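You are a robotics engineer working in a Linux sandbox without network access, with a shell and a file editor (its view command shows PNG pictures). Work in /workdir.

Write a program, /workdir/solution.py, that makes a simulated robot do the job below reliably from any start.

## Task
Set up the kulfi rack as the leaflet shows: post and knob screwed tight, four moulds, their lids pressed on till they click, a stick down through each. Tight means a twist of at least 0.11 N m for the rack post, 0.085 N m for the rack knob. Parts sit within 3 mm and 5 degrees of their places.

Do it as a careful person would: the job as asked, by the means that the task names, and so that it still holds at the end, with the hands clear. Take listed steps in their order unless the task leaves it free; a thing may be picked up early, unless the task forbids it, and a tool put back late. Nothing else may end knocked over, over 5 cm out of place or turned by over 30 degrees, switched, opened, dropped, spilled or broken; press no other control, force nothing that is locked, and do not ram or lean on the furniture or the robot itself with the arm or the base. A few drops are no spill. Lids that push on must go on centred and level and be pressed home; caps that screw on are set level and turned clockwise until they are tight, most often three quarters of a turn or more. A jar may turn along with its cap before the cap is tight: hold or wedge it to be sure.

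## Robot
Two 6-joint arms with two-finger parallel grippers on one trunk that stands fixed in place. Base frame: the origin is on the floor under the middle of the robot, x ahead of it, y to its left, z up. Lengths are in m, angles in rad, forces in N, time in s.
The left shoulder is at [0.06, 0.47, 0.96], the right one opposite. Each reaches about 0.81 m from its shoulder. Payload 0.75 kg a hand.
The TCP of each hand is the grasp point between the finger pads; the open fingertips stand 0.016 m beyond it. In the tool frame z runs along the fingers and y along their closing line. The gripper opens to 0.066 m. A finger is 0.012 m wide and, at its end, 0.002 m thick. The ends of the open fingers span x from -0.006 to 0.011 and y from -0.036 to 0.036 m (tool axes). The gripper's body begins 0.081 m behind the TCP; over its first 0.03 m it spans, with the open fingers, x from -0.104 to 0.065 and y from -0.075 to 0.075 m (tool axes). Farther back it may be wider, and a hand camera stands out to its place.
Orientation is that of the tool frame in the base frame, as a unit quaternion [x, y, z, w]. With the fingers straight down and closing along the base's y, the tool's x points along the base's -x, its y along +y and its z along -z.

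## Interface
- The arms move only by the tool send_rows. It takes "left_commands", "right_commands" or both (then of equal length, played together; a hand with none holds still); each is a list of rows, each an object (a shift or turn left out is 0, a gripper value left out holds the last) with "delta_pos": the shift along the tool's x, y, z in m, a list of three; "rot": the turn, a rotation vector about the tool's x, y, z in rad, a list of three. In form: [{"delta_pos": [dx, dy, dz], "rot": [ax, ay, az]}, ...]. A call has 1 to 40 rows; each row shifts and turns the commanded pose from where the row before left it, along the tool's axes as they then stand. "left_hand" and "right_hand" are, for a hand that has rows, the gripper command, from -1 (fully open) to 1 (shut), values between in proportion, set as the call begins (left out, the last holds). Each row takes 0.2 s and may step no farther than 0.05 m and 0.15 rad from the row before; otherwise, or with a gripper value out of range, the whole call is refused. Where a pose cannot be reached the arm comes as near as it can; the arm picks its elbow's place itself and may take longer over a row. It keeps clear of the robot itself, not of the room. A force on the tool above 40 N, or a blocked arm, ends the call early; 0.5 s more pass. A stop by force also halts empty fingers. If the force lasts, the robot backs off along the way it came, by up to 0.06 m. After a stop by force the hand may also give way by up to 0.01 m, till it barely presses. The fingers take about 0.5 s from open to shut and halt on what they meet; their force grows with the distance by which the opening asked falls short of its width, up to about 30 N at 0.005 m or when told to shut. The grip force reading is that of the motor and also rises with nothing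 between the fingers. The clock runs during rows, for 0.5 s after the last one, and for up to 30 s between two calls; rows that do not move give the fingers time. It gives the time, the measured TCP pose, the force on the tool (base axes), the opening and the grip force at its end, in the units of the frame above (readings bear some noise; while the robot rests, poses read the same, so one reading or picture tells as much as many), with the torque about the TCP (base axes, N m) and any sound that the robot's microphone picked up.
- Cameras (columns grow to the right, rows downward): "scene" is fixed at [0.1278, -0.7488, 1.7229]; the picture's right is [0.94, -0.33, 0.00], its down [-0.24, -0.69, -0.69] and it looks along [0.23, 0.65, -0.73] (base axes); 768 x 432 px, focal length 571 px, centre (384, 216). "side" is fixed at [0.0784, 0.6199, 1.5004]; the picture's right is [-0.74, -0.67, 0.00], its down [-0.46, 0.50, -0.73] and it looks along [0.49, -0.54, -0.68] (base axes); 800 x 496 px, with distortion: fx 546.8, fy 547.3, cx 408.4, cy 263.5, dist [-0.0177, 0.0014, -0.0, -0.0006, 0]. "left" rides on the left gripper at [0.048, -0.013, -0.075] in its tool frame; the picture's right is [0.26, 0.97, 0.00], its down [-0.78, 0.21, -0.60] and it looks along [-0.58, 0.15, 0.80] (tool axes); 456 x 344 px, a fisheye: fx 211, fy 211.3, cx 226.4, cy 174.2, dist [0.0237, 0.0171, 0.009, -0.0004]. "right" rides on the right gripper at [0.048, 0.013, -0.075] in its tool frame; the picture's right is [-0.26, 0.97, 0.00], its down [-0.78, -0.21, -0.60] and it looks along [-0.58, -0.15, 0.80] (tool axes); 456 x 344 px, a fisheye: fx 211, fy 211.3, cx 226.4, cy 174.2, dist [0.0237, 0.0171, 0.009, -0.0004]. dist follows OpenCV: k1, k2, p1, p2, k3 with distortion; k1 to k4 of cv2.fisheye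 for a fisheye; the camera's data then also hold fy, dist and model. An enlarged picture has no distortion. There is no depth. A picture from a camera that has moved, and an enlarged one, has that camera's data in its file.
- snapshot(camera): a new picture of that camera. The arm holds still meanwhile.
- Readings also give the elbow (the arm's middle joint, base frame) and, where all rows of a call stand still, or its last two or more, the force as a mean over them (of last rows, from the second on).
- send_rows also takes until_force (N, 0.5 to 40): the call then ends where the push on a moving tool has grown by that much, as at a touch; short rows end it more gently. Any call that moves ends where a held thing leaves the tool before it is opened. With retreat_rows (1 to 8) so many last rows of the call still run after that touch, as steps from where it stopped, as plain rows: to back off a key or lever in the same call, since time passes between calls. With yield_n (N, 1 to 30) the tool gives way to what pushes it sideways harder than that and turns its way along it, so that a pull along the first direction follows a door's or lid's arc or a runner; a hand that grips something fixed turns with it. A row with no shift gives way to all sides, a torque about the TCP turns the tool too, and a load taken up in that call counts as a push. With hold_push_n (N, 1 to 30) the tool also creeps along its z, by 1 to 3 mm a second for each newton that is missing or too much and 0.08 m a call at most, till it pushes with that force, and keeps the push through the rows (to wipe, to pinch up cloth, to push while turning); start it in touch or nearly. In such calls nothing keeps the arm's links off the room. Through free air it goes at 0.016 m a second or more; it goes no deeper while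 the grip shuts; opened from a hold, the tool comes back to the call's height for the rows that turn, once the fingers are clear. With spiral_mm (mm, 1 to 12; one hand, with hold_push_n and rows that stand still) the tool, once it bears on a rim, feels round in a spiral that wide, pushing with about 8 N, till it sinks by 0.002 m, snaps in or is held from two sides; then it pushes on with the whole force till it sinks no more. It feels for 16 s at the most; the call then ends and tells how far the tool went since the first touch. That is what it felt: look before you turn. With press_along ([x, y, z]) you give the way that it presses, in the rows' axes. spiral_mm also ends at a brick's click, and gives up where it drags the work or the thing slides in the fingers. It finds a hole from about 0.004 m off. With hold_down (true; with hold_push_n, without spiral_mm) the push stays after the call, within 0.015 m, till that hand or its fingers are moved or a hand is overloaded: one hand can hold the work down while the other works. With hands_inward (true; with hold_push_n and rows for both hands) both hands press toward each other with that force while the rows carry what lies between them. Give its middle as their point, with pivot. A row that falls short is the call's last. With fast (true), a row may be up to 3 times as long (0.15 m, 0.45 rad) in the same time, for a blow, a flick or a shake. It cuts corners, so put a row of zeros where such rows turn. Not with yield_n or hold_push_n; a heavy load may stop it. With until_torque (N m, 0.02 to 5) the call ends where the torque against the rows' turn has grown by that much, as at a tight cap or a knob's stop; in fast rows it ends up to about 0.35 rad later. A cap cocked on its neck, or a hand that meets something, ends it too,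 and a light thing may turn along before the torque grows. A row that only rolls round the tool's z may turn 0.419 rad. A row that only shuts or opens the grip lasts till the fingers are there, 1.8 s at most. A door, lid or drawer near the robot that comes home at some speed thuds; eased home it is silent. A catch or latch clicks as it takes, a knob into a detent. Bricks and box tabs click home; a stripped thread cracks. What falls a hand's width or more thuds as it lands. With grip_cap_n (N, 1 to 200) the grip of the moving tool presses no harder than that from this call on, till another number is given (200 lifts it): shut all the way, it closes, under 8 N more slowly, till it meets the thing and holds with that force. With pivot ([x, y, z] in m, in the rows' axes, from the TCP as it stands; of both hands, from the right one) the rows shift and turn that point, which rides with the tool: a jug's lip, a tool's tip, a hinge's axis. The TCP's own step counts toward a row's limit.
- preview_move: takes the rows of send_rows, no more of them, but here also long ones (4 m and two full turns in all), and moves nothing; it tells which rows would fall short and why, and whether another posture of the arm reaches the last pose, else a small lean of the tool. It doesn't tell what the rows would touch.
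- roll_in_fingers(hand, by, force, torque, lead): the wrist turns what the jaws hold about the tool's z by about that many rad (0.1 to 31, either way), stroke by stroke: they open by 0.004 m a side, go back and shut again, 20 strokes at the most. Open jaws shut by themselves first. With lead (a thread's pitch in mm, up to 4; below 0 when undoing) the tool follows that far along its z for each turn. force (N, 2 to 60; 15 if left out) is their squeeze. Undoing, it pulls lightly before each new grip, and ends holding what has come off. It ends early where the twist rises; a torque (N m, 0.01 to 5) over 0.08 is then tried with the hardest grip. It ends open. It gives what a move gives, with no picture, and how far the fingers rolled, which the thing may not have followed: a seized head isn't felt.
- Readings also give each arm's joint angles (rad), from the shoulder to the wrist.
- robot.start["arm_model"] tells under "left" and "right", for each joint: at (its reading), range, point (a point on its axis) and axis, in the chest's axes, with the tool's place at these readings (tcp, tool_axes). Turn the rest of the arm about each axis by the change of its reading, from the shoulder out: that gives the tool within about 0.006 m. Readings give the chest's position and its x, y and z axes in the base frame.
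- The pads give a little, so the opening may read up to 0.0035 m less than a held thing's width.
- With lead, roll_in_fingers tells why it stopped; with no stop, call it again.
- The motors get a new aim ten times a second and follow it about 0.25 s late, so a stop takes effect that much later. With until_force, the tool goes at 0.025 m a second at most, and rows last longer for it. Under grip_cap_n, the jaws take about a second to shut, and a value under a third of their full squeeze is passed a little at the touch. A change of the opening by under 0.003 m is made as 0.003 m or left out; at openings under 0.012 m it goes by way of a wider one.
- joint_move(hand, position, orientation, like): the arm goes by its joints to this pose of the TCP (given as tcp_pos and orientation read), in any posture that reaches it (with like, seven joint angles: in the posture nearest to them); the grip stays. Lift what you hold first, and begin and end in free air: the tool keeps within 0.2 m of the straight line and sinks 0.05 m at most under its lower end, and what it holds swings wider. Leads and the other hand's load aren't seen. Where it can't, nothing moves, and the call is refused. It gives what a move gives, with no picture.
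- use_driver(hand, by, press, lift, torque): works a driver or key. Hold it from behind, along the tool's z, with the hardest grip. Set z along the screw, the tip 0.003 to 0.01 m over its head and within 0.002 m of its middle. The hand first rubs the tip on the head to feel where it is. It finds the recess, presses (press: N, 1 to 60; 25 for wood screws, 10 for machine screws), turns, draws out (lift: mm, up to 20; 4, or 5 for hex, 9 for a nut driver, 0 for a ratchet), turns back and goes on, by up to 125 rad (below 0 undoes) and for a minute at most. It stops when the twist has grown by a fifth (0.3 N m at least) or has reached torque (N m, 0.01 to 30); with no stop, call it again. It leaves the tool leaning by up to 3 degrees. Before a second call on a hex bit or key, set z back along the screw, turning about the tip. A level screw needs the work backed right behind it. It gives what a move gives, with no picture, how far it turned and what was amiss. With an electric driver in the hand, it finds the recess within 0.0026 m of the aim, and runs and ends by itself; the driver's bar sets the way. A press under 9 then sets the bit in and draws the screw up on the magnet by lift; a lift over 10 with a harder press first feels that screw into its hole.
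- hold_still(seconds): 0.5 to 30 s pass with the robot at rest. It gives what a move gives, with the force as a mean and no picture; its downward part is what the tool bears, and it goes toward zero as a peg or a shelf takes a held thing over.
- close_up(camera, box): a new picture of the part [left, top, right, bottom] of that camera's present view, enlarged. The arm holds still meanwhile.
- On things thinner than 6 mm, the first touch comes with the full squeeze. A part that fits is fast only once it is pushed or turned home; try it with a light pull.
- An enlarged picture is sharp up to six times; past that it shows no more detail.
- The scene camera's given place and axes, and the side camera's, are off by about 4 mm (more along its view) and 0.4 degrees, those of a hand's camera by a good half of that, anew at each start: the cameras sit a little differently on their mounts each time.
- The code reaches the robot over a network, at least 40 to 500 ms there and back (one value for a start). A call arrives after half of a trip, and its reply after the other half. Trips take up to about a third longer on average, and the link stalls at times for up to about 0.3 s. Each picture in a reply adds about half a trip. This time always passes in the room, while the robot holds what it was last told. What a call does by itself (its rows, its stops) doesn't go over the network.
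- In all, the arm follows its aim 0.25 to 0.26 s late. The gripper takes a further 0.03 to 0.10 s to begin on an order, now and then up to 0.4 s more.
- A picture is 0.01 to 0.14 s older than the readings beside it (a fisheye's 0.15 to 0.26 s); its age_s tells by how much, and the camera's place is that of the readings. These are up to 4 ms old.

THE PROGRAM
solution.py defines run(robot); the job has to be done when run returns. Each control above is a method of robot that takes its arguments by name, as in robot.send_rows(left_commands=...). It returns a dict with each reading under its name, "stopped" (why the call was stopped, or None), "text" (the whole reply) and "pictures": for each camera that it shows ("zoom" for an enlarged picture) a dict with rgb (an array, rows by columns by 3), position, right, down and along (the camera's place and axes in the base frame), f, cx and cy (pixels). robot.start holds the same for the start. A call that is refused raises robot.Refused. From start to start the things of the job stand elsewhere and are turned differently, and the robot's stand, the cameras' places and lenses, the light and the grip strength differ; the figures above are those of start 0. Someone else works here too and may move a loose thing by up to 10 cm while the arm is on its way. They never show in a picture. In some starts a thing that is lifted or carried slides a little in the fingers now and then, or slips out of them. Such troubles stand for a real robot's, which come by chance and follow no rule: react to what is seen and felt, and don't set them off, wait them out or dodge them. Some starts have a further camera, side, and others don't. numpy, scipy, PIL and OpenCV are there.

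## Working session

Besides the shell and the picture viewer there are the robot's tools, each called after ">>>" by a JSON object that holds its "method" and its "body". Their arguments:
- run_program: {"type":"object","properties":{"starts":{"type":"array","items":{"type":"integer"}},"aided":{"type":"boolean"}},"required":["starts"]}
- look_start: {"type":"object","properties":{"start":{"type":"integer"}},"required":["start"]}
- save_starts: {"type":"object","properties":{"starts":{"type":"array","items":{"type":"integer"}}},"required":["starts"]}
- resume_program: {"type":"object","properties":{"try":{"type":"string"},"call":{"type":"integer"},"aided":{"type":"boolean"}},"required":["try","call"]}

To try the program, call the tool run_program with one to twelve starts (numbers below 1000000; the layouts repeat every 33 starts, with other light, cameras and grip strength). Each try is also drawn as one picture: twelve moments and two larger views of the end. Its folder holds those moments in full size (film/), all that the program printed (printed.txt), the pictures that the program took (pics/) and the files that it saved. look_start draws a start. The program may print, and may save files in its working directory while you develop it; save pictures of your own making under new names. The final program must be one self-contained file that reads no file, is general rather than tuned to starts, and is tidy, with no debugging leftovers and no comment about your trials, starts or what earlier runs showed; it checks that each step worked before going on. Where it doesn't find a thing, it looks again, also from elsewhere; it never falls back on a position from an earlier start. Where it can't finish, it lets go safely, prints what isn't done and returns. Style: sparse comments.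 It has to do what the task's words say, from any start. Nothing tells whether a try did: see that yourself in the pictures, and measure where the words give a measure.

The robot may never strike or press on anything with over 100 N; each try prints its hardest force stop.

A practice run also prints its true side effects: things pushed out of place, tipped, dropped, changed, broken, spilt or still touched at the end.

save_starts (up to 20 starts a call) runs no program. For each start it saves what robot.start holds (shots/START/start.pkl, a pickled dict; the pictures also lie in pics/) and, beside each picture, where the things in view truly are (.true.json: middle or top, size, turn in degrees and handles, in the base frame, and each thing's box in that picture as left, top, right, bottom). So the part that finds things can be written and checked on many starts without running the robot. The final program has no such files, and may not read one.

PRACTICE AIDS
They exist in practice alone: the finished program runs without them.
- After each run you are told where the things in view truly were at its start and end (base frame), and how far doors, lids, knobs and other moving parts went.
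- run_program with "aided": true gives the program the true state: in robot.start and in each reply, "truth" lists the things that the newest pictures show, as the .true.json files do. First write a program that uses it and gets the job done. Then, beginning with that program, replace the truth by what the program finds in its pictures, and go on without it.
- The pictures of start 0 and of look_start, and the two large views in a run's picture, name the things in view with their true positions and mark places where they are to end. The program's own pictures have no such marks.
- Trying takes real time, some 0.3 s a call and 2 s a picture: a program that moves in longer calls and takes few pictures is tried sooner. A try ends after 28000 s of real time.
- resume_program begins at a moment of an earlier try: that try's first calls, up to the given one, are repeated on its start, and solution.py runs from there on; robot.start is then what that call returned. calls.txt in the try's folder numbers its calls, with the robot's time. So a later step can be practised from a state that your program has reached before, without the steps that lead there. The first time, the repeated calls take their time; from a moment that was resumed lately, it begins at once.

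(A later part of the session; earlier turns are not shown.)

```bash
cd /workdir; ls; wc -l dev/*.py
```

```text
__pycache__
dev
out
pics
runs
shots
solution.py
start0
   269 dev/arm.py
    29 dev/bundle.py
    54 dev/core0.py
    49 dev/dbg.py
    32 dev/devlog.py
    12 dev/drops.py
    16 dev/e1.py
    23 dev/e2.py
    29 dev/e3.py
    21 dev/e4.py
    35 dev/e5.py
    22 dev/e6.py
     9 dev/e7.py
    44 dev/e8.py
     6 dev/ed.py
    28 dev/ent.py
     9 dev/f1.py
    69 dev/f2.py
     8 dev/fr.py
    20 dev/g1.py
     9 dev/g2.py
    10 dev/g3.py
    52 dev/geo.py
    52 dev/gym.py
     5 dev/head.py
  1212 dev/job.py
    12 dev/k1.py
    23 dev/k2.py
    11 dev/k3.py
    16 dev/lint.py
    15 dev/loose.py
    12 dev/m.py
    53 dev/mdl.py
   120 dev/mock.py
    15 dev/mont.py
    47 dev/off.py
    64 dev/plan.py
    13 dev/plot.py
    22 dev/pops.py
    21 dev/r1.py
     8 dev/r2.py
    16 dev/s1.py
    21 dev/s2.py
    18 dev/slides.py
    32 dev/slips.py
    26 dev/st.py
     1 dev/stop.py
    19 dev/stub.py
    12 dev/summ.py
    12 dev/t1.py
    28 dev/t2.py
    10 dev/t3.py
    16 dev/t4.py
    13 dev/t5.py
    15 dev/t6.py
    30 dev/t7.py
    14 dev/t8.py
    20 dev/t9.py
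    13 dev/top.py
    11 dev/v1.py
   495 dev/vis.py
    27 dev/z1.py
    33 dev/z2.py
  3458 total
```

```bash
cd /workdir; sed -n 1,420p dev/job.py
```

```text
# ---------------------------------------------------------------- the parts

def flat(shift, turn=.002):
    """The spread of a thing that stays on its support."""
    return np.diag([shift, shift, .0003, .002, .002, turn])


def loose(shift, turn):
    return np.diag([shift] * 3 + [turn] * 3)


def pivoting(shifts, axes, pivot):
    """The spread of a thing that shifts along some columns, and turns about others at a pivot away from its origin."""
    return np.block([[shifts, np.cross(pivot, axes.T).T], [0 * axes, axes]])


def bearing(a, b):
    return np.degrees(np.arctan2(b[1] - a[1], b[0] - a[0]))


def apart(a, b):
    return np.hypot(a[0] - b[0], a[1] - b[1])


def turns(step, end=360):
    return [Pose(R=about(2, a)) for a in np.radians(np.arange(0, end, step))]


def lowered(pose, board):
    """The pose set down on the board or, beside it, on the table."""
    at = board.inv @ pose.p
    return pose.shifted(-Z * (at[2] + .012 * (abs(at[:2]) > BOARD_HALF).any()))


FALLEN = np.diag([.002, .002, .0005, .012, .012, .03])


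class Part(Body):
    """A round part with its axis along z.

    It is gripped at height, where it is width thick, depth beyond the TCP, with the hand leaning by one of tilts.
    Its foot goes in by entry till it sits at level over the rack's base; it may be let go drops above that.
    Lying about, it is looked for at middle over the board, and its axis leans by about one of leans.
    """
    foot, drops, entry, doubt = np.zeros(3), (0,), 0, flat(.002)

    def __init__(self, pose=None):
        super().__init__(type(self).__name__.lower(), self.pieces, pose or Pose())
        self.lost, self.hole, self.turned = pose is None, None, 0

    @property
    def opening(self):
        return min(self.width + (.012 if self.doubt is FALLEN else .02), .06)

    @property
    def upright(self):
        return self.pose.z[2] > .85

    def lose(self):
        self.ride(None)
        self.lost, self.doubt = True, FALLEN

    def approaches(self):
        """The tilts to try; a negative one has the hand rolled half round."""
        return self.tilts if self.upright else [*range(self.tilts[0], 116, 10), -90]

    def grasps(self, tilt):
        R = pointing(0, tilt)
        return [turn @ Pose(Z * self.height - R @ [.0025, 0, self.depth], R) for turn in turns(15)]

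    def rest(self, lean):
        """Its pose on a flat top, with its axis leaning toward x by so many degrees."""
        R = about(1, np.radians(lean))
        P = self.at(Pose(R=R)).points
        return Pose([-(P[:, 0].min() + P[:, 0].max()) / 2 * bool(lean), 0, -P[:, 2].min()], R)

    def stances(self, board):
        """The upright poses that it can have at its place."""
        return [lowered(self.pose, board)]

    def tumbles(self, base):
        """The poses that it can have fallen into on a base."""
        step = lambda lean: 180 if self.leans[0] else 45 if lean % 180 else 360
        return [base @ turn @ self.rest(lean) for lean in self.leans for turn in turns(step(lean))]

    def in_line(self, pose, eye):
        """A trial (pose, spread) at that pose's height and turn, in line with the part's middle as an eye sees it."""
        now, then = self.points.mean(0), self.at(pose).points.mean(0)
        way = unit(eye - now)
        shifts = .003 * np.eye(3) + .008 * np.outer(way, way) + .003 * np.outer(pose.z, pose.z)
        axes = .1 * np.eye(3) - .06 * np.outer(way, way) * bool(self.leans[0])
        return pose.shifted(now + way * (then - now)[2] / way[2] - then), pivoting(shifts, axes, then - pose.p)


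class Post(Part):
    pieces, height, width, depth, tilts, leans = POST, .087, .022, .003, range(30, 80, 10), (86, 72, 104, 0)
    level, entry, middle, catch, thread = PLATE, .0083, .01, .0038, 25


class Knob(Part):
    pieces, height, width, depth, tilts, leans = KNOB, .02, .036, .008, range(10, 70, 10), (0, 62, 90, 165)
    level, entry, middle, catch, thread = PLATE + .1, .009, .02, .0026, 38


class Mould(Part):
    pieces, height, width, depth, tilts, leans = MOULD, .0135, .0438, .008, range(70, 120, 5), (78, 62, 94, 40)
    level, entry, middle, foot, drops = PLATE, .0828, .018, -Z * .0828, (.004, .012, .02, .03)

    def approaches(self):
        return [*self.tilts, -90]


class Lid(Part):
    """It is gripped by its boss or, overturned, by its rim."""
    pieces, depth, tilts, leans = LID, .008, range(0, 75, 5), (0, 180, 155, 25, 90)
    level, entry, middle, overturned, presses = PLATE + .0036, .0108, .011, False, 0
    height = property(lambda self: .005 if self.overturned else .018)
    width = property(lambda self: .0506 if self.overturned else .0146)

    def approaches(self):
        if not self.overturned:
            return self.tilts
        return (135, -140, 155, -160) if self.pose.z[2] < -.7 else (120, 90, 60, -90)

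    def grasps(self, tilt):
        if self.overturned:
            return super().grasps(tilt)
        R = pointing(0, tilt)
        at = Z * (.0148 - (R @ [.0084, 0, .016])[2]) - (R @ [.0035, 0, .0135]) * [1, 1, 0]
        return [turn @ Pose(at, R) for turn in turns(15)]

    def stances(self, board):
        """Across the board's edge a lid tips over till its rim is on the table."""
        at = (board.inv @ self.pose @ (Z * self.middle)) * [1, 1, 0]
        axis = np.argmax(abs(at[:2]) - BOARD_HALF)
        out, over = np.eye(3)[axis] * np.sign(at[axis]), abs(at[axis]) - BOARD_HALF[axis]
        found = [Pose(at - Z * .012 * (over > .02))] * int(over < .006 or over > .024)
        if -.003 < over < .032:
            tilt = np.arcsin(.012 / (.0253 + max(over - .004, 0)))
            R = rot(np.cross(Z, out) * tilt)
            found.append(Pose(at - out * over + R @ out * (over - self.middle * np.sin(tilt)) / np.cos(tilt), R))
        return [board @ pose for pose in found]


class Stick(Part):
    pieces, height, width, depth, tilts, leans = STICK, .123, .005, .008, range(10, 70, 10), (90, 74, 106)
    level, entry, middle, drops = PLATE - .0786, .1045, .0025, (.02,)
    doubt = np.diag([.002, .002, .0005, .04, .04, .001])

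    def approaches(self):
        return self.tilts if self.upright else (20, 30, 40, 50, -60, -75, -90)

    def reversed(self):
        return self.pose @ Pose(Z * .135, about(0, np.pi))

    def stances(self, board):
        """In the post's block a stick leans to some side."""
        hole = board @ STORES['post'][0]
        return [hole @ turn @ Pose(-X * .0045, about(1, .29)) for turn in turns(20)] + [hole]


class Rack(Body):
    height, doubt = PLATE, None

    def __init__(self):
        super().__init__('rack', RACK)
        self.lost = True


# ---------------------------------------------------------------- seeing and going

class Cell:
    """The two arms and what they know of the bench."""

    def __init__(self, robot):
        self.robot = robot
        self.arms = self.left, self.right = Arm(robot, 'left'), Arm(robot, 'right')
        self.board, self.rack = Body('board', BOARD), Rack()
        self.table, self.blocks, self.cradles, backdrop = (Body(name, pieces, carrier=self.board) for name, pieces in (
            ('table', TABLE), ('blocks', BLOCKS), ('cradles', CRADLES), ('backdrop', BACKDROP)))
        self.fixed = [self.board, self.blocks, self.table, self.cradles, backdrop, Body('stand', STAND)]
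        self.parts = [kind() for kind in [Post, Knob] + [Mould, Lid, Stick] * 4]
        self.sight, self.gone, self.decoys, self.sprung = None, None, [], []

    def other(self, arm):
        return self.right if arm is self.left else self.left

    def things(self, but=()):
        absent = lambda body: body is not None and (body.lost or body is self.gone)
        return [b for b in self.fixed + [self.rack] + self.parts if not (b in but or absent(b) or absent(b.carrier))]

    def unused(self, kind):
        return [part for part in self.parts if isinstance(part, kind) and part.carrier is None]

    def placed(self, kind):
        return [part for part in self.parts if isinstance(part, kind) and part.carrier is self.rack]

    def open_holes(self, kind):
        """The places in the rack that are ready for a part of that kind."""
        under = {Knob: Post, Lid: Mould, Stick: Lid}.get(kind)
        ready = [part.hole for part in self.placed(under)] if under else [(0, 0)] if kind is Post else HOLES
        return [hole for hole in ready if hole not in [part.hole for part in self.placed(kind)]]

    def seat(self, kind, hole):
        return self.rack.pose @ Pose([*hole, kind.level])

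    def room(self, but=(), floor=()):
        return Room(self.things(but), [self.board, self.table, self.cradles, *floor])

    def look(self, arm, free=None, only=None, focus=None):
        """Corrects the arm, and the free bodies, by a picture; a focus (point, radius) enlarges it."""
        view, free, other = arm.picture(focus), free or {}, self.other(arm)
        pose, H = arm.camera()
        camera, tool = Body('camera', [], pose), arm.pose
        arm.tool.ride(camera)
        hands = other.bodies(other.pose, other.opening) + [Body('fingers', fingers(arm.opening), carrier=arm.tool)]
        resting = [part for part in self.parts if part.carrier in (None, self.rack)]
        traced = (only or [self.board, self.blocks, self.rack] + resting) + list(free)
        spreads = {camera: np.linalg.cholesky(H @ arm.cov @ H.T), **free}
        fit = Fit([(view, camera, self.things() + hands)], spreads, traced)
        self.sight = Sight(view, camera.pose, [b.at(b.pose) for b in hands + [arm.part, other.part] if b])
        arm.tool.carrier, arm.tool.local = None, tool
        if fit.weight.sum() > .2 * len(fit.weight):
            arm.learn(H, pose.twist_to(camera.pose), fit.covariance(camera))
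        sighted(arm, fit, pose, free)  #D
        return fit

    def calibrate(self, arm):
        """Finds how the camera sits on the hand, from the fingertips."""
        view, pose, H = arm.picture(), arm.eye(arm.state), np.eye(len(arm.state))[10:16]
        camera, tips = Body('camera', [], pose), Body('tips', fingers(arm.opening)[:2])
        bodies = [tips, Body('knuckles', fingers(arm.opening)[2:])]
        fit = Fit([(view, camera, bodies)], {camera: np.linalg.cholesky(H @ arm.cov @ H.T)}, [tips])
        arm.learn(H, pose.twist_to(camera.pose), fit.covariance(camera))
        log('mount', arm.state[10:16] * 1000, fit.seen(tips))  #D

    def go(self, arm, goal, opening=None, then=(), rank=2):
        """Travels through free air, sending the other arm home if it is in the way, there or at the poses then."""
        other, width = self.other(arm), max(opening or 0, arm.opening)
        if rank and self.crowds(other, other.pose, [b for pose in (goal, *then) for b in arm.bodies(pose, width)]):
            self.park(other, rank - 1)
        way = lambda: route(arm, goal, self.things([arm.part]) + other.bodies(other.pose, other.opening), width)
        path = way() or (rank and self.park(other, rank - 1) and way()) or (rank and self.park(arm, 0) and way())
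        if not path:
            arm.shunned.append(goal)
            raise Trouble(f'the {arm.name} arm has no free way')
        errors = arm.angles - arm.joints(arm.pose)[0], arm.joints(arm.as_read(goal))[0] - path[-1]
        arm.clear = 0
        arm.follow(path + np.linspace(*errors, len(path) + 1)[1:], still=2, opening=opening)
        log('  go miss', (arm.pose.twist_to(goal) * 1000).round(), 'q', path[-1].round(2))  #D
        arm.clear = goal.p[2]

    def crowds(self, arm, pose, bodies):
        return bool(bodies) and Obstacles(bodies).gap(arm.bodies(pose, WIDEST), .03, .025) < .025

    def park(self, arm, rank=2):
        side = np.sign(arm.shoulder[1])
        home = Pose([.3, side * .42, 1.04], pointing(-side * 10, 10))
        if np.linalg.norm(arm.pose.p - home.p) > .03:
            self.go(arm, home, rank=rank)
            return True

    def watch(self, arm, points, tilts, fars, but=(), keep=(), extra=lambda pose: 0, wide=45):
        """Looks at the points from a place that is clear of the bodies in keep; tells whether it could."""
        middle, bodies = points.mean(0), self.things(but) + list(keep)
        poses = [Pose(middle - R[:, 2] * far, R) for far in fars for tilt in tilts
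                 for R in (pointing(bearing(arm.shoulder, middle) + k, tilt) for k in range(-wide, wide + 1, 15))]
        here = arm.pose

        def cost(pose):
            if arm.strain(pose) > 6 or self.crowds(arm, pose, list(keep)):
                return np.inf
            seen = Sight(arm.lens, pose @ arm.mount, [Body('fingers', fingers(WIDEST), pose)]).find(points, bodies)[0]
            return 10 * (1 - len(seen) / len(points)) + extra(pose) + 2 * (pose is not here)

        pose = self.room([arm.part]).best(arm, poses + [here], WIDEST, (0, -.01), cost)[0]
        log('watch', arm.name, bool(pose), pose is here)  #D
        if pose and pose is not here:
            self.go(arm, pose, None if arm.part else WIDEST)
        return pose and self.look(arm)

    def refine(self, body, trials, sights, enough=1, flaw=None):
        """Fits the body to the sights from rough (pose, spread) trials; keeps the best and returns its share."""
        found, body.lost = [], False
        for body.pose, spread in trials:
            shots = [(sight.view, Body('camera', [], sight.camera),
                      self.things() + [other for other in sight.hands if other.pieces is not body.pieces])
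                     for sight in sights]
            fit = Fit(shots, {**{camera: loose(.0005, .001) for _, camera, _ in shots}, body: spread}, [body])
            found.append((fit.seen(body) - (flaw(body, sights) if flaw else 0), body.pose))
            if found[-1][0] > enough:
                break
        share, body.pose = max(found, key=lambda trial: trial[0])
        log('  refine', len(sights), body.name, body.pose, [round(float(f[0]), 2) for f in found], *([flaw(body, sights), body.like] if flaw else []))  #D
        return share

    def find_board(self):
        for attempt in range(3):
            pictures = self.robot.snapshot(camera='scene')['pictures'] if attempt else self.robot.start['pictures']
            views = [View(pictures[name]) for name in ('scene', 'side') if name in pictures]
            sights = [Sight(view, view.read, []) for view in views]
            chart = Chart(sights, [], Pose(Z * BOARD_TOP), (.05, .85), (-.8, .7), .005)
            rests = [Pose(R=about(2, a)) for a in np.arange(-.3, .31, .03)]
            score, rough = chart.best(self.board, rests, [0], rim=.03)[0]
            if score > .35:
                found = []
                for sight in sights:
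                    self.refine(self.board, [(rough, np.diag([.01, .01, 1e-5, 1e-5, 1e-5, .02]))], [sight])
                    found.append(self.board.pose)
                self.board.pose = found[0].toward(found[-1], .5)
                return
            for arm in self.arms:
                arm.move(Pose(arm.shoulder + [.2, 0, .12 + .05 * attempt], pointing(0, 10)), step=.02)
        raise Trouble('the board is not to be seen')

    def haunts(self, part, sights, least, fallen):
        """Groups of (trials, doubt left) for a lost part: at a seat, in its store, on the bench or on the rack."""
        kind, board, rest = type(part), self.board.pose, part.rest(part.leans[0])
        for hole in self.open_holes(kind) if fallen and not self.rack.lost else ():
            yield [(self.seat(kind, hole), loose(.003, .08))], FALLEN
        yield from (([(board @ store, kind.doubt)], kind.doubt) for store in STORES.get(part.name, []))
        if kind is Stick:
            yield [(pose, kind.doubt) for pose in part.stances(board)], kind.doubt
        tops = [(board, (-.2, .21 if part.pieces[0].stuff == STEEL else .225), (-.52, .48))]
        if fallen and not self.rack.lost:
            tops.append((self.rack.pose.shifted(Z * PLATE), (-.075, .075), (-.075, .075)))
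        for top, xs, ys in tops:
            rests = [turn @ rest for turn in turns(7.5 if part.leans[0] else 360)]
            for score, part.pose in Chart(sights, self.things(), top, xs, ys).best(part, rests, [part.middle], 3):
                log('  found', part.name, score, part.pose)  #D
                base = lowered(part.pose @ rest.inv, top)
                if score > least and not part.leans[0]:
                    yield [(pose, flat(.003)) for pose in part.stances(top)], kind.doubt
                if score > least and fallen:
                    yield [part.in_line(pose, sights[0].camera.p) for pose in part.tumbles(base)], FALLEN

    def flaw(self, part, sights):
        """What speaks against a part's pose: wrong colours there, that it floats or has sunk in, and grasps in vain."""
        others, P = self.things([part]), part.pose @ (part.at(Pose()).points[::5] * [.4, .4, 1])
        stuffs = [part.pieces[0].stuff] + [BLACK] * isinstance(part, Mould)
        like = [sum(sight.view.likeness(uv, stuff).sum() for stuff in stuffs) / (.7 * len(uv) + .3 * len(P))
                for sight in sights for uv in sight.find(P, others)[1:]]
        gap = max(Obstacles(others).gap([part]), -Obstacles([self.board, self.table]).gap([part]))
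        if isinstance(part, Mould) and part.upright:
            gap = max(gap, self.seat(Mould, HOLES[0]).p[2] - .003 - part.pose.p[2])
        vain = sum(.05 + .07 * (decoy.pose.z @ part.pose.z > .8) for decoy in self.decoys
                   if decoy.name == part.name and Obstacles([part]).gap([decoy], .01) < .01)
        part.like = like  #D
        return .4 * (.6 - np.mean(like)) + (25 if sights[1:] else 3) * max(gap - .002, 0) + vain

    def clearest(self, body, sights):
        P = body.points[::9]
        shown = lambda sight: len(sight.find(P, self.things([body]))[0])
        return max(sights, key=lambda sight: shown(sight) / np.linalg.norm(sight.camera.p - P[0]))

    def nearer(self, point):
        return min(self.arms, key=lambda arm: apart(arm.shoulder, point) + .15 * bool(arm.part))

    def second_sight(self, body, first, sights):
        """A sight of a lost body from another side than the first, out of these or a new one."""
        P, axis = body.points[::9], body.pose.z * (abs(body.pose.z[2]) < .7)
        side = lambda eye: unit((eye - P.mean(0)) @ (np.eye(3) - np.outer(axis, axis)))
        alike = lambda eye: side(eye) @ side(first.camera.p)
        for sight in sights:
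            if alike(sight.camera.p) < .92 and len(sight.find(P, self.things())[0]) > .7 * len(P):
                return sight
        arm = self.nearer(P[0])
        aslant = lambda pose: beyond(alike(pose @ arm.mount.p), .82, .06)
        if self.watch(arm, P, (0, 20, 40), (.1, .16), extra=aslant, wide=75) and alike(self.sight.camera.p) < .96:
            sights.append(self.sight)
            return self.sight

    def locate(self, body, sights, least=.4, fallen=False):
        """Looks in the sights for a thing that is lost; if it may have fallen over, from a second side as well."""
        before, best, more = body.pose, (.38, None, body.doubt), []
        alike = [other.pose @ (Z * other.height) for other in self.things() if other.name == body.name]
        new = lambda pose: all(np.linalg.norm(pose @ (Z * body.height) - p) > .015 for p in alike)
        if body is self.rack:
            chart = Chart(sights, self.things(), self.board.pose, (-.18, .18), (-.43, .43))
            nearest = lambda pose: max((pose @ turn for turn in turns(90)), key=lambda at: np.trace(at.R @ before.R.T))
            groups = [([(nearest(pose), flat(.006, .08))], None)
                      for score, pose in chart.best(body, turns(7.5, 90), [.003, PLATE - .001], 2) if score > .2]
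        else:
            groups = self.haunts(body, sights, least, fallen)
        for trials, doubt in groups:
            if not new(trials[0][0]):
                continue
            first = self.clearest(body.at(trials[0][0]), sights)
            flaw = self.flaw if fallen and body is not self.rack else None
            share, body.lost = self.refine(body, trials, [first], .65, flaw), True
            second = fallen and share > .3 and self.second_sight(body, first, more)
            if second:
                share, body.lost = self.refine(body, trials, [first, second], .85, flaw), True
            elif flaw:
                share -= .1
            if share > best[0] and new(body.pose):
                best = share, body.pose, doubt
            enough = .58 if doubt is FALLEN else .9 if body.doubt is FALLEN else .75
            if best[0] > (enough if second else .45 if flaw else .55):
                break
        body.pose, body.doubt, body.lost = best[1] or before, best[2], not best[1]
        if isinstance(body, Part) and not body.lost:
            self.take_stock(body, before)

    def take_stock(self, part, before):
        """Notes whether a part that was found stands at a seat; a mould or a stick may be home there."""
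        if isinstance(part, Stick) and not part.upright:
            part.pose = min(part.pose, part.reversed(), key=lambda pose: apart(pose.p, before.p))
        part.hole, part.overturned = None, not part.upright
        for hole in self.open_holes(type(part)):
            seat = self.seat(type(part), hole)
            if part.upright and apart(seat.p, part.pose.p) < .02 and part.pose.p[2] > seat.p[2] - .01:
                part.hole = hole
                home = part.pose.p[2] < seat.p[2] + .003 and part.pose.z[2] > np.cos(.12)
                if home and isinstance(part, (Mould, Stick)):
                    part.pose = seat
                    part.ride(self.rack)

    def search(self, least=0):
        """Looks over the bench, from least places and more, till all that is lost has been found."""
```

```bash
cd /workdir; sed -n 420,830p dev/job.py
```

```text
        """Looks over the bench, from least places and more, till all that is lost has been found."""
        lost = lambda: [body for body in [self.rack] + self.parts if body.lost]
        places = [(.02, -.3), (0, .3), (.1, -.1), (.1, .15), (.14, -.3),
                  (-.12, -.05), (.14, .33), (-.1, -.35), (-.1, .35), (.17, 0)]
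        if lost() and not least:
            last = np.clip((self.board.pose.inv @ lost()[0].pose.p)[:2], -BOARD_HALF, BOARD_HALF)
            places = sorted(places + [last], key=lambda place: apart(place, last))
        sights = []
        for u, v in places:
            if len(sights) >= least and not lost():
                return
            points = self.board.pose @ [(u + i, v + j, .01) for i in (-.07, 0, .07) for j in (-.08, 0, .08)]
            arm = self.nearer(points[4])
            if len(sights) >= least and apart(self.other(arm).pose.p, points[4]) < .25:
                self.park(self.other(arm))
            if not self.watch(arm, points, (0, 15, 30), (.22, .28) if sights or least else (.14, .2)):
                continue
            if len(sights) < min(least, 2):
                self.calibrate(arm)
                self.look(arm)
            if not sights:
                fallen = [part.pose.p for part in self.unused(Mould) if part.lost]
                for part in self.unused(Mould):
                    part.lost = any(apart(part.pose.p, p) < .1 for p in fallen)
            sights.append(self.sight)
            for part in self.unused((Post, Mould, Stick)) if len(sights) == least else ():
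                part.lost = self.refine(part, [(part.pose, part.doubt)], [self.clearest(part, sights)]) < .22
            for body in lost() if len(sights) == least else ():
                self.locate(body, sights)
            for body in lost() if len(sights) > least else ():
                self.locate(body, sights[-1:], .3, True)
        if lost():
            raise Trouble(f'a {lost()[0].name} is not to be found')

    def review(self):
        """Checks in the last sight that the lids and the knob still lie where they did."""
        sight, moved = self.sight, None
        for kind in Lid, Knob:
            parts = [part for part in self.unused(kind) if not part.lost]
            for part in parts:
                i, uv = sight.find(part.pose @ ring(kind.middle, .01)[0], self.things([part]), .5)
                if len(i) > 30 and sum(sight.view.likeness(uv, stuff).mean() for stuff in (GREEN, WOOD)) > .7:
                    part.lost = True
            if parts and not any(part.lost for part in parts):
                chart = Chart([sight], self.things(), self.board.pose, (-.17, .17), (-.42, .42), .004, .5)
                score, stray = chart.best(parts[0], [Pose()], [kind.middle])[0]
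                for part in parts if score > .7 else ():
                    part.lost = .03 < apart(part.pose.p, stray.p) < .13
            for part, before in [(part, part.pose) for part in parts if part.lost]:
                log('MOVED', part.name, part.pose)  #D
                self.locate(part, [sight], .5)
                moved = part if part.lost or apart(part.pose.p, before.p) > .008 else moved
        if moved:
            raise Trouble(f'a {moved.name} has moved')

    def check_rack(self, fit):
        if fit.belies(self.rack, .3):
            self.rack.lost = True
            raise Trouble('the rack is not where it was')


# ---------------------------------------------------------------- handling

class Hands(Cell):
    """Taking, carrying and putting."""

    def grounded(self, part, pose):
        """The hand's pose; fingertips that come down to what the part lies on are set to just touch it."""
        grip = part.pose @ (Z * part.height)
        floor = grip[2] - cast([self.board, self.table, self.rack], grip + Z * .01, -Z[None])[0][0] + .01
        tips = pose @ [(x, y * (part.opening / 2 + .002), .016) for x in (-.0014, .0084) for y in (-1, 1)]
        over = tips[:, 2].min() - floor
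        return pose.shifted(-Z * (over + .0012)) if over < .003 else pose

    def holds(self, arm, parts):
        """The part that is easiest to take, and the ways to do so as (cost, pose of the hand in the part's frame)."""
        def best(part, tilts, limit=np.inf):
            room = self.room([part], [self.rack] * (part.hole is not None or int(part.pose.p[2] > BOARD_TOP + .08)))
            poses = [part.pose @ grasp for tilt in tilts for grasp in part.grasps(tilt)]
            if not part.upright:
                poses = [self.grounded(part, pose) for pose in poses if pose.z[2] < 0]
                poses = [pose for pose in poses if (pose.inv @ part.pose @ (Z * part.height))[2] < .0145]
            aslant = lambda pose: abs(pose.z @ part.pose.z + 1) * 1.5
            return room.best(arm, poses, part.opening, (0, .02, .05), aslant, limit)

        part, limit = parts[0], np.inf
        for other in parts if parts[1:] else ():
            cost = best(other, other.approaches(), limit)[1]
            if cost < limit:
                part, limit = other, cost
        found = [best(part, [tilt], limit + 6) for tilt in part.approaches()]
        return part, sorted(((cost, part.pose.inv @ pose) for pose, cost in found if pose), key=lambda pair: pair[0])

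    def berth(self, arm, part, grasp, seat, under=(), limit=np.inf):
        """The best pose of the hand for letting the part go at a seat, or else on the bench, and its cost."""
        drops, lifts = part.drops if under else (0, .005), np.linspace(0, part.entry + .03, 3)
        poses = [seat.shifted(Z * drop) @ turn @ grasp for drop in drops for turn in turns(15)]
        rise = lambda pose: 50 * (pose @ grasp.inv.p - seat.p)[2]
        return self.room([part], under).best(arm, poses, part.opening - .006, lifts, rise, limit)

    def grasp(self, arm, part, grasp):
        def at(height):
            return (part.pose @ grasp if part.upright else self.grounded(part, part.pose @ grasp)).lifted(height)

        def check(share):
            if share < .25 or np.abs(before.twist_to(part.pose) * [10, 10, 10, 1, 1, 0]).max() > .15:
                part.lost = share < .4 or part.doubt is FALLEN
                self.decoys += [part.at(before)] * (part.doubt is FALLEN)
                raise Trouble(f'the {part.name} is not where it was')

        before = part.pose
        self.go(arm, at(.05), part.opening, [at(0)])
        share = self.look(arm, {part: part.doubt + flat(.002)}).seen(part)
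        if isinstance(part, Lid) and part.doubt is not FALLEN and part.pose.p[2] < BOARD_TOP + .02:
            share = self.refine(part, [(pose, flat(.002)) for pose in part.stances(self.board.pose)], [self.sight])
        self.review()
        check(share)
        arm.move(at(.02))
        check(self.look(arm, {part: part.doubt / 2}).seen(part))
        arm.move(at(.005))
        arm.settle(at(0), .0012, .0015)
        log('at grasp', at(0).twist_to(arm.pose) * 1000)  #D
        if np.linalg.norm(arm.pose.p - at(0).p) < .005:
            arm.grip(0)
        if not arm.holds(part):
            arm.shunned.append(arm.pose)
            self.decoys += [part.at(part.pose)] * (part.doubt is FALLEN)
            part.lose()
            raise Trouble(f'the fingers missed the {part.name}')

    def pick(self, arm, part, grasp):
        self.grasp(arm, part, grasp)
        arm.part, part.cov, part.origin, part.doubt = part, loose(.001, .01) ** 2, part.pose, type(part).doubt
        part.ride(arm.tool)
        arm.clear, part.hole = arm.pose.p[2] + max(.06, (part.hole is not None) * part.entry + .02), None
        arm.move(arm.pose.shifted(Z * (arm.clear - arm.pose.p[2])), step=.006)
        hook(self, arm)  #D
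        self.measure(arm, slide=.002, pivot=.05)

    def slipping(self, arm, pose, slide, pivot):
        """The spread of the held part at a pose: it may slide between the pads and pivot about their closing line."""
        return pivoting(arm.pose.R * [1, .5, 1] * slide, arm.pose.R * [.6, 1, .6] * pivot, pose.z * arm.part.height)

    def measure(self, arm, anchors=None, point=None, slide=.0005, pivot=.004):
        """Finds the held part, which may have slid and pivoted; given a point, the other hand looks there too."""
        part, before = arm.part, arm.part.local
        A = self.slipping(arm, part.pose, slide, pivot)
        fit = self.look(arm, {part: np.linalg.cholesky(part.cov + A @ A.T)}, anchors)
        if fit.belies(part, .5):
            fitted, grip = part.local, before @ (Z * part.height)
            poses = [arm.pose @ Pose(grip, about(1, a)) @ Pose(-grip) @ before
                     for a in sorted(np.arange(-1.5, 1.6, .25), key=abs)]
            trials = [(pose, self.slipping(arm, pose, .004, .12)) for pose in poses]
            share = self.refine(part, trials, [self.sight], .62)
            if share > max(fit.seen(part) + .05, .35):
                fit = self.look(arm, {part: self.slipping(arm, part.pose, .0015, .025)}, anchors)
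            else:
                part.local = fitted
        depth = np.r_[unit(part.pose.p - fit.camera.pose.p), 0, 0, 0] * .002
        part.cov = fit.covariance(part) + np.outer(depth, depth) + loose(.0003, .003) ** 2
        if part.local.z @ before.z < np.cos(.2):
            raise Trouble(f'the {part.name} has turned in the fingers')
        if point is not None:
            self.cross_check(arm, anchors, point)
        return fit

    def cross_check(self, arm, anchors, point):
        """Finds the held part near a point with the other hand's camera, searching wider if need be."""
        part, watcher = arm.part, self.other(arm)
        fit = self.look(watcher, {part: np.linalg.cholesky(part.cov)}, anchors, (point, .035))
        if fit.belies(part, .42):
            fitted = part.local
            share = self.refine(part, [(part.pose, self.slipping(arm, part.pose, .003, .04))], [self.sight])
            if share > fit.seen(part) + .1:
                fit = self.look(watcher, {part: self.slipping(arm, part.pose, .003, .01)}, anchors, (point, .035))
            else:
                part.local = fitted
        part.cov = fit.covariance(part)

    def aim(self, arm, foot):
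        """The hand's pose with the held part's foot at a point, righting the part if it leans."""
        part = arm.part
        if (part.carried @ part.local.z)[2] < np.cos(.025):
            part.carried = swing(part.carried @ part.local.z, Z) @ part.carried
        return Pose(foot - part.carried @ (part.local @ part.foot), part.carried)

    def let_go(self, arm, carrier, pose, opening=None):
        part, arm.part = arm.part, None
        part.ride(carrier)
        part.pose = pose
        arm.grip(opening or part.opening - .006)
        arm.move(arm.pose.lifted(.04), step=.006)
        arm.clear = 0

    def put_down(self, arm, place):
        """Sets the held part on the bench."""
        part = arm.part
        place = (self.berth(arm, part, part.local.inv, place)[0] or place @ part.local.inv) @ part.local
        at = lambda height: place.shifted(Z * height) @ part.local.inv
        self.go(arm, at(.05), then=[at(0)])
        self.measure(arm, slide=.002, pivot=.05)
        self.review()
        arm.move(at(.04), at(.005))
        arm.move(at(-.001), step=.002, free=False)
        self.let_go(arm, None, place)
        part.lost = True
        self.look(arm)
        if part.upright:
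            self.locate(part, [self.sight])

    def watch_over(self, arm, mouth, at, under):
        """Sets the other hand where it sees a mouth, aslant to this hand's own view; tells whether it could."""
        part, watcher = arm.part, self.other(arm)
        poses = (arm.pose, at.shifted(Z * part.entry), at)[:2 + isinstance(part, Stick)]
        own = unit(mouth - poses[1] @ arm.mount.p)
        points = mouth + np.vstack([ring(z, .014)[0][::14] for z in (-.004, .004)] + [Z * .01, Z * .02])
        aslant = lambda pose: (beyond(abs(unit(mouth - pose @ watcher.mount.p) @ own), .55, .15)
                               + beyond(np.linalg.norm(mouth - pose.p), .15, .08))
        keep = [body for pose in poses for body in arm.bodies(pose, part.opening)]
        if not self.watch(watcher, points, (50, 65), (.14, .2), [part] + under, keep, aslant):
            return False
        watcher.mistrust(.0012)
        self.look(watcher, only=under, focus=(mouth, .05))
        return True

    def hover(self, arm, seat, under, within, watched=True):
        """Brings the held part's foot just over a seat; returns its mouth, and the point the other hand watches."""
        part = arm.part
        mouth = seat @ (part.foot + Z * part.entry)
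        off, above = lambda: apart(part.pose @ part.foot, mouth), lambda: (part.pose @ part.foot - mouth)[2]
        at = self.berth(arm, part, part.local.inv, seat, under)[0]
        if not at:
            raise Trouble(f'no room for the hand with the {part.name}')
        part.carried, part.drop = at.R, (at @ part.local).p[2] - seat.p[2]
        self.go(arm, self.aim(arm, mouth + Z * .035 + (mouth - self.rack.pose.p) * [.3, .3, 0]), then=[at])
        if self.measure(arm, slide=.002, pivot=.05).belies(self.rack, .4):
            before = self.rack.pose
            self.check_rack(self.look(arm, {self.rack: flat(.005, .06)}))
            if np.linalg.norm(before @ [.05, .05, 0] - self.rack.pose @ [.05, .05, 0]) > .003:
                raise Trouble('the rack has shifted')
        point = mouth if watched and self.watch_over(arm, mouth, at, under) else None
        for height in .018, .012, .008, .005:
            if above() > height + .001 or height > .01:
                arm.move(self.aim(arm, mouth + Z * height))
                self.measure(arm, under, point)
                log('over', (part.pose @ part.foot - mouth) * 1000, part.pose.z)  #D
            if height < .015 and off() < within and part.pose.z[2] > np.cos(.035):
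                break
        for heights in [.003] * int(above() > .005), [.013, .008, .003], [.013, .008, .003]:
            for height in heights:
                arm.move(self.aim(arm, mouth + Z * height))
                log('over', (part.pose @ part.foot - mouth) * 1000, part.pose.z)  #D
            if off() < within + .0012:
                break
        return mouth, point

    def enter(self, arm, mouth, depth, under, point):
        """Lowers the held part's foot that deep into a mouth, bit by bit, feeling round for it if need be."""
        part, full = arm.part, depth + .002
        sunk = lambda: (mouth - part.pose @ part.foot)[2]
        for shifts in [], [.0012 * turn.R[0] for turn in turns(45, 361)]:
            for push in .005, .004, .005, .007:
                low = full if sunk() > .003 else min(sunk() + push, full)
                arm.move(*[self.aim(arm, mouth - Z * low + shift) for shift in shifts + [0]], step=.001, free=False)
                log('  dip', low * 1000, (part.pose @ part.foot - mouth) * 1000)  #D
                shifts = []
                if low == full and sunk() > .55 * depth:
                    break
            self.measure(arm, under, point, .001, .02)
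            log('enter', (part.pose @ part.foot - mouth) * 1000, part.pose.z)  #D
            off = apart(part.pose @ part.foot, mouth)
            if sunk() > .55 * depth and off < (.006 if sunk() > .012 else .0025):
                return
            if off > .004:
                break
        for each in self.arms:
            each.shunned.append(each.pose)
        raise Trouble(f'the {part.name} did not go in')

    def straddle(self, part):
        """Sets the open right hand upright round the post or the knob."""
        arm = self.right
        R = pointing(bearing(arm.shoulder, part.pose.p), 0)
        at = lambda height: Pose(part.pose @ [0, 0, part.height + part.depth + height], R)
        if np.linalg.norm(arm.pose.p - at(.045).p) > .012:
            self.go(arm, at(.045), part.opening, [at(0) @ turn for turn in turns(60)])
        self.check_rack(self.look(arm, {self.rack: flat(.003, .03)}))
        self.review()
        if self.in_way(self.rack.pose.p, .004):
            raise Trouble('something lies too near the rack')
        arm.move(at(.02), opening=part.opening)
        self.look(arm)
        arm.move(at(.005))
        arm.settle(at(0), .0008)

    @contextmanager
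    def dragging(self, arm):
        """Lets the rack's pose follow the hand that grips it."""
        held = arm.pose.inv @ Pose([*self.rack.pose.p[:2], arm.pose.p[2]], self.rack.pose.R)
        try:
            yield
        finally:
            pose = arm.pose @ held
            self.rack.pose = Pose([*pose.p[:2], BOARD_TOP], swing(pose.z, Z) @ pose.R)

    def leave_rack(self, doubt):
        """Lifts the open right hand, and finds the rack, whose turn is known only to within doubt."""
        arm = self.right
        arm.roll(-arm.angles[5])
        arm.move(arm.pose.shifted(Z * .045), step=.006)
        self.look(arm, only=[self.board, self.blocks] + self.unused(Mould))
        trials = [(self.rack.pose @ Pose(R=about(2, a)), flat(.004, .08)) for a in np.arange(-doubt, doubt + .01, .2)]
        self.refine(self.rack, trials, [self.sight])
        self.check_rack(self.look(arm, {self.rack: flat(.002, .02)}))

    def clearance(self, body, spot):
        """How far a body keeps from the rack while that is slid to the spot and turned there."""
        P, way = body.points[::3, :2], np.linspace(self.rack.pose.p, spot, 8)[1:, :2]
        slid = np.abs((P[:, None] - way) @ self.rack.pose.R[:2, :2]).max(2).min() - .072
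        return min(slid, np.linalg.norm(P - spot[:2], axis=1).min() - .102)

    def in_way(self, spot, margin):
        return [part for part in self.unused((Lid, Knob)) if not part.lost and self.clearance(part, spot) < margin]


# ---------------------------------------------------------------- the job

class Job(Hands):
    spot = None

    def survey(self):
        self.find_board()
        for kind, seats in STORES.items():
            for part, seat in zip([part for part in self.parts if part.name == kind], seats):
                part.pose, part.lost = self.board.pose @ seat, False
        self.search(4)

    def choose_spot(self, wanted):
        """Where the rack is within easy reach of both arms, free to turn, and no hindrance to taking a wanted part."""
        def cost(u, v):
            spot = self.board.pose @ [u, v, 0]
            free = min(self.clearance(body, spot) for body in [self.blocks, self.cradles] + self.unused((Mould, Stick)))
            return (beyond(apart(spot, self.right.shoulder), .47, .03)
                    + beyond(apart(spot, self.left.shoulder), .63, .05)
                    + beyond(-spot[0], -.36, .02) + beyond(-u, .09, .015) + beyond(-free, -.03, .01)
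                    + 1.2 * len(self.in_way(spot, .012)) + 3 * apart(spot, self.rack.pose.p))

        places = sorted((cost(u, v), u, v) for u in np.arange(-.105, .07, .015) for v in np.arange(-.2, .07, .015))
        places = [(price, self.board.pose @ [u, v, 0]) for price, u, v in places if price < places[0][0] + 15]
        spot, limit, least = places[0][1], np.inf, self.effort(wanted, self.rack)
        for price, place in places:
            if price + least < limit - .3:
                total = price + self.effort(wanted, self.rack, Body('tower', TOWER, Pose(place)))
                if total < limit:
                    spot, limit = place, total
        log('spot', spot * 1000, [apart(spot, a.shoulder).round(3) for a in self.arms], places[0][0], least, limit)  #D
        return spot

    def make_room(self, spot, margin):
        """Puts aside what lies in the rack's way."""
        for _ in range(5):
            self.set_right()
            if not (self.left.part or self.right.part or self.in_way(spot, margin)):
                return
            self.put_aside(self.in_way(spot, margin), spot)
        raise Trouble('the way is still not clear')

    def set_right(self):
        """Finds what is lost, turns overturned lids back and settles which end of a lying stick to take."""
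        for _ in range(4):
            self.search()
            held = [arm.part for arm in self.arms if arm.part]
            lids = [part for part in held or self.unused(Lid) if isinstance(part, Lid) and part.overturned]
            if not lids:
                break
            self.turn_over(lids[0])
        else:
            raise Trouble('a lid lies overturned')
        for stick in [stick for stick in self.unused(Stick) if not (stick.upright or held)]:
            first, cost, stick.pose = stick.pose, self.effort([stick]), stick.reversed()
            if cost <= self.effort([stick]) + 2:
                stick.pose = first

    def turn_over(self, lid):
        """Takes a lid by its rim and lets it go just over the board, as nearly upright as the hand can bring it."""
        self.uncover([lid])
        ways = [(cost + self.righting(arm, lid, grasp.inv)[1], arm, grasp)
                for arm, _, holds in self.choices([lid]) for cost, grasp in holds]
        if not ways:
            lid.lose()
            raise Trouble('no way to take an overturned lid')
        _, arm, grasp = min(ways, key=lambda way: way[0])
        if not arm.part:
            self.pick(arm, lid, grasp)
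        pose = self.righting(arm, lid, lid.local)[0]
        if not pose:
            raise Trouble('no room to turn a lid over')
        log('## turn over', pose @ lid.local, pose)  #D
        self.go(arm, pose.shifted(Z * .04), then=[pose])
        self.look(arm)
        arm.move(pose)
        lid.lose()
        self.let_go(arm, None, lid.pose, WIDEST)

    def righting(self, arm, lid, held):
        """The best pose of the hand for letting go a lid that is held so, and its cost."""
        places = [place.p for _, place in self.free_places(lid, self.spot, arm, 120)][::12]
        poses = [Pose(p + Z * height - R @ (held @ (Z * lid.middle)), R)
                 for p, skew, tilt, roll in product(places, range(-60, 61, 30), range(40, 100, 10), (0, 180))
                 for R in [pointing(bearing(arm.shoulder, p) + skew, tilt, roll)] if (R @ held.z)[2] > 0
                 for height in (.03, .045, .06, .075)]
```

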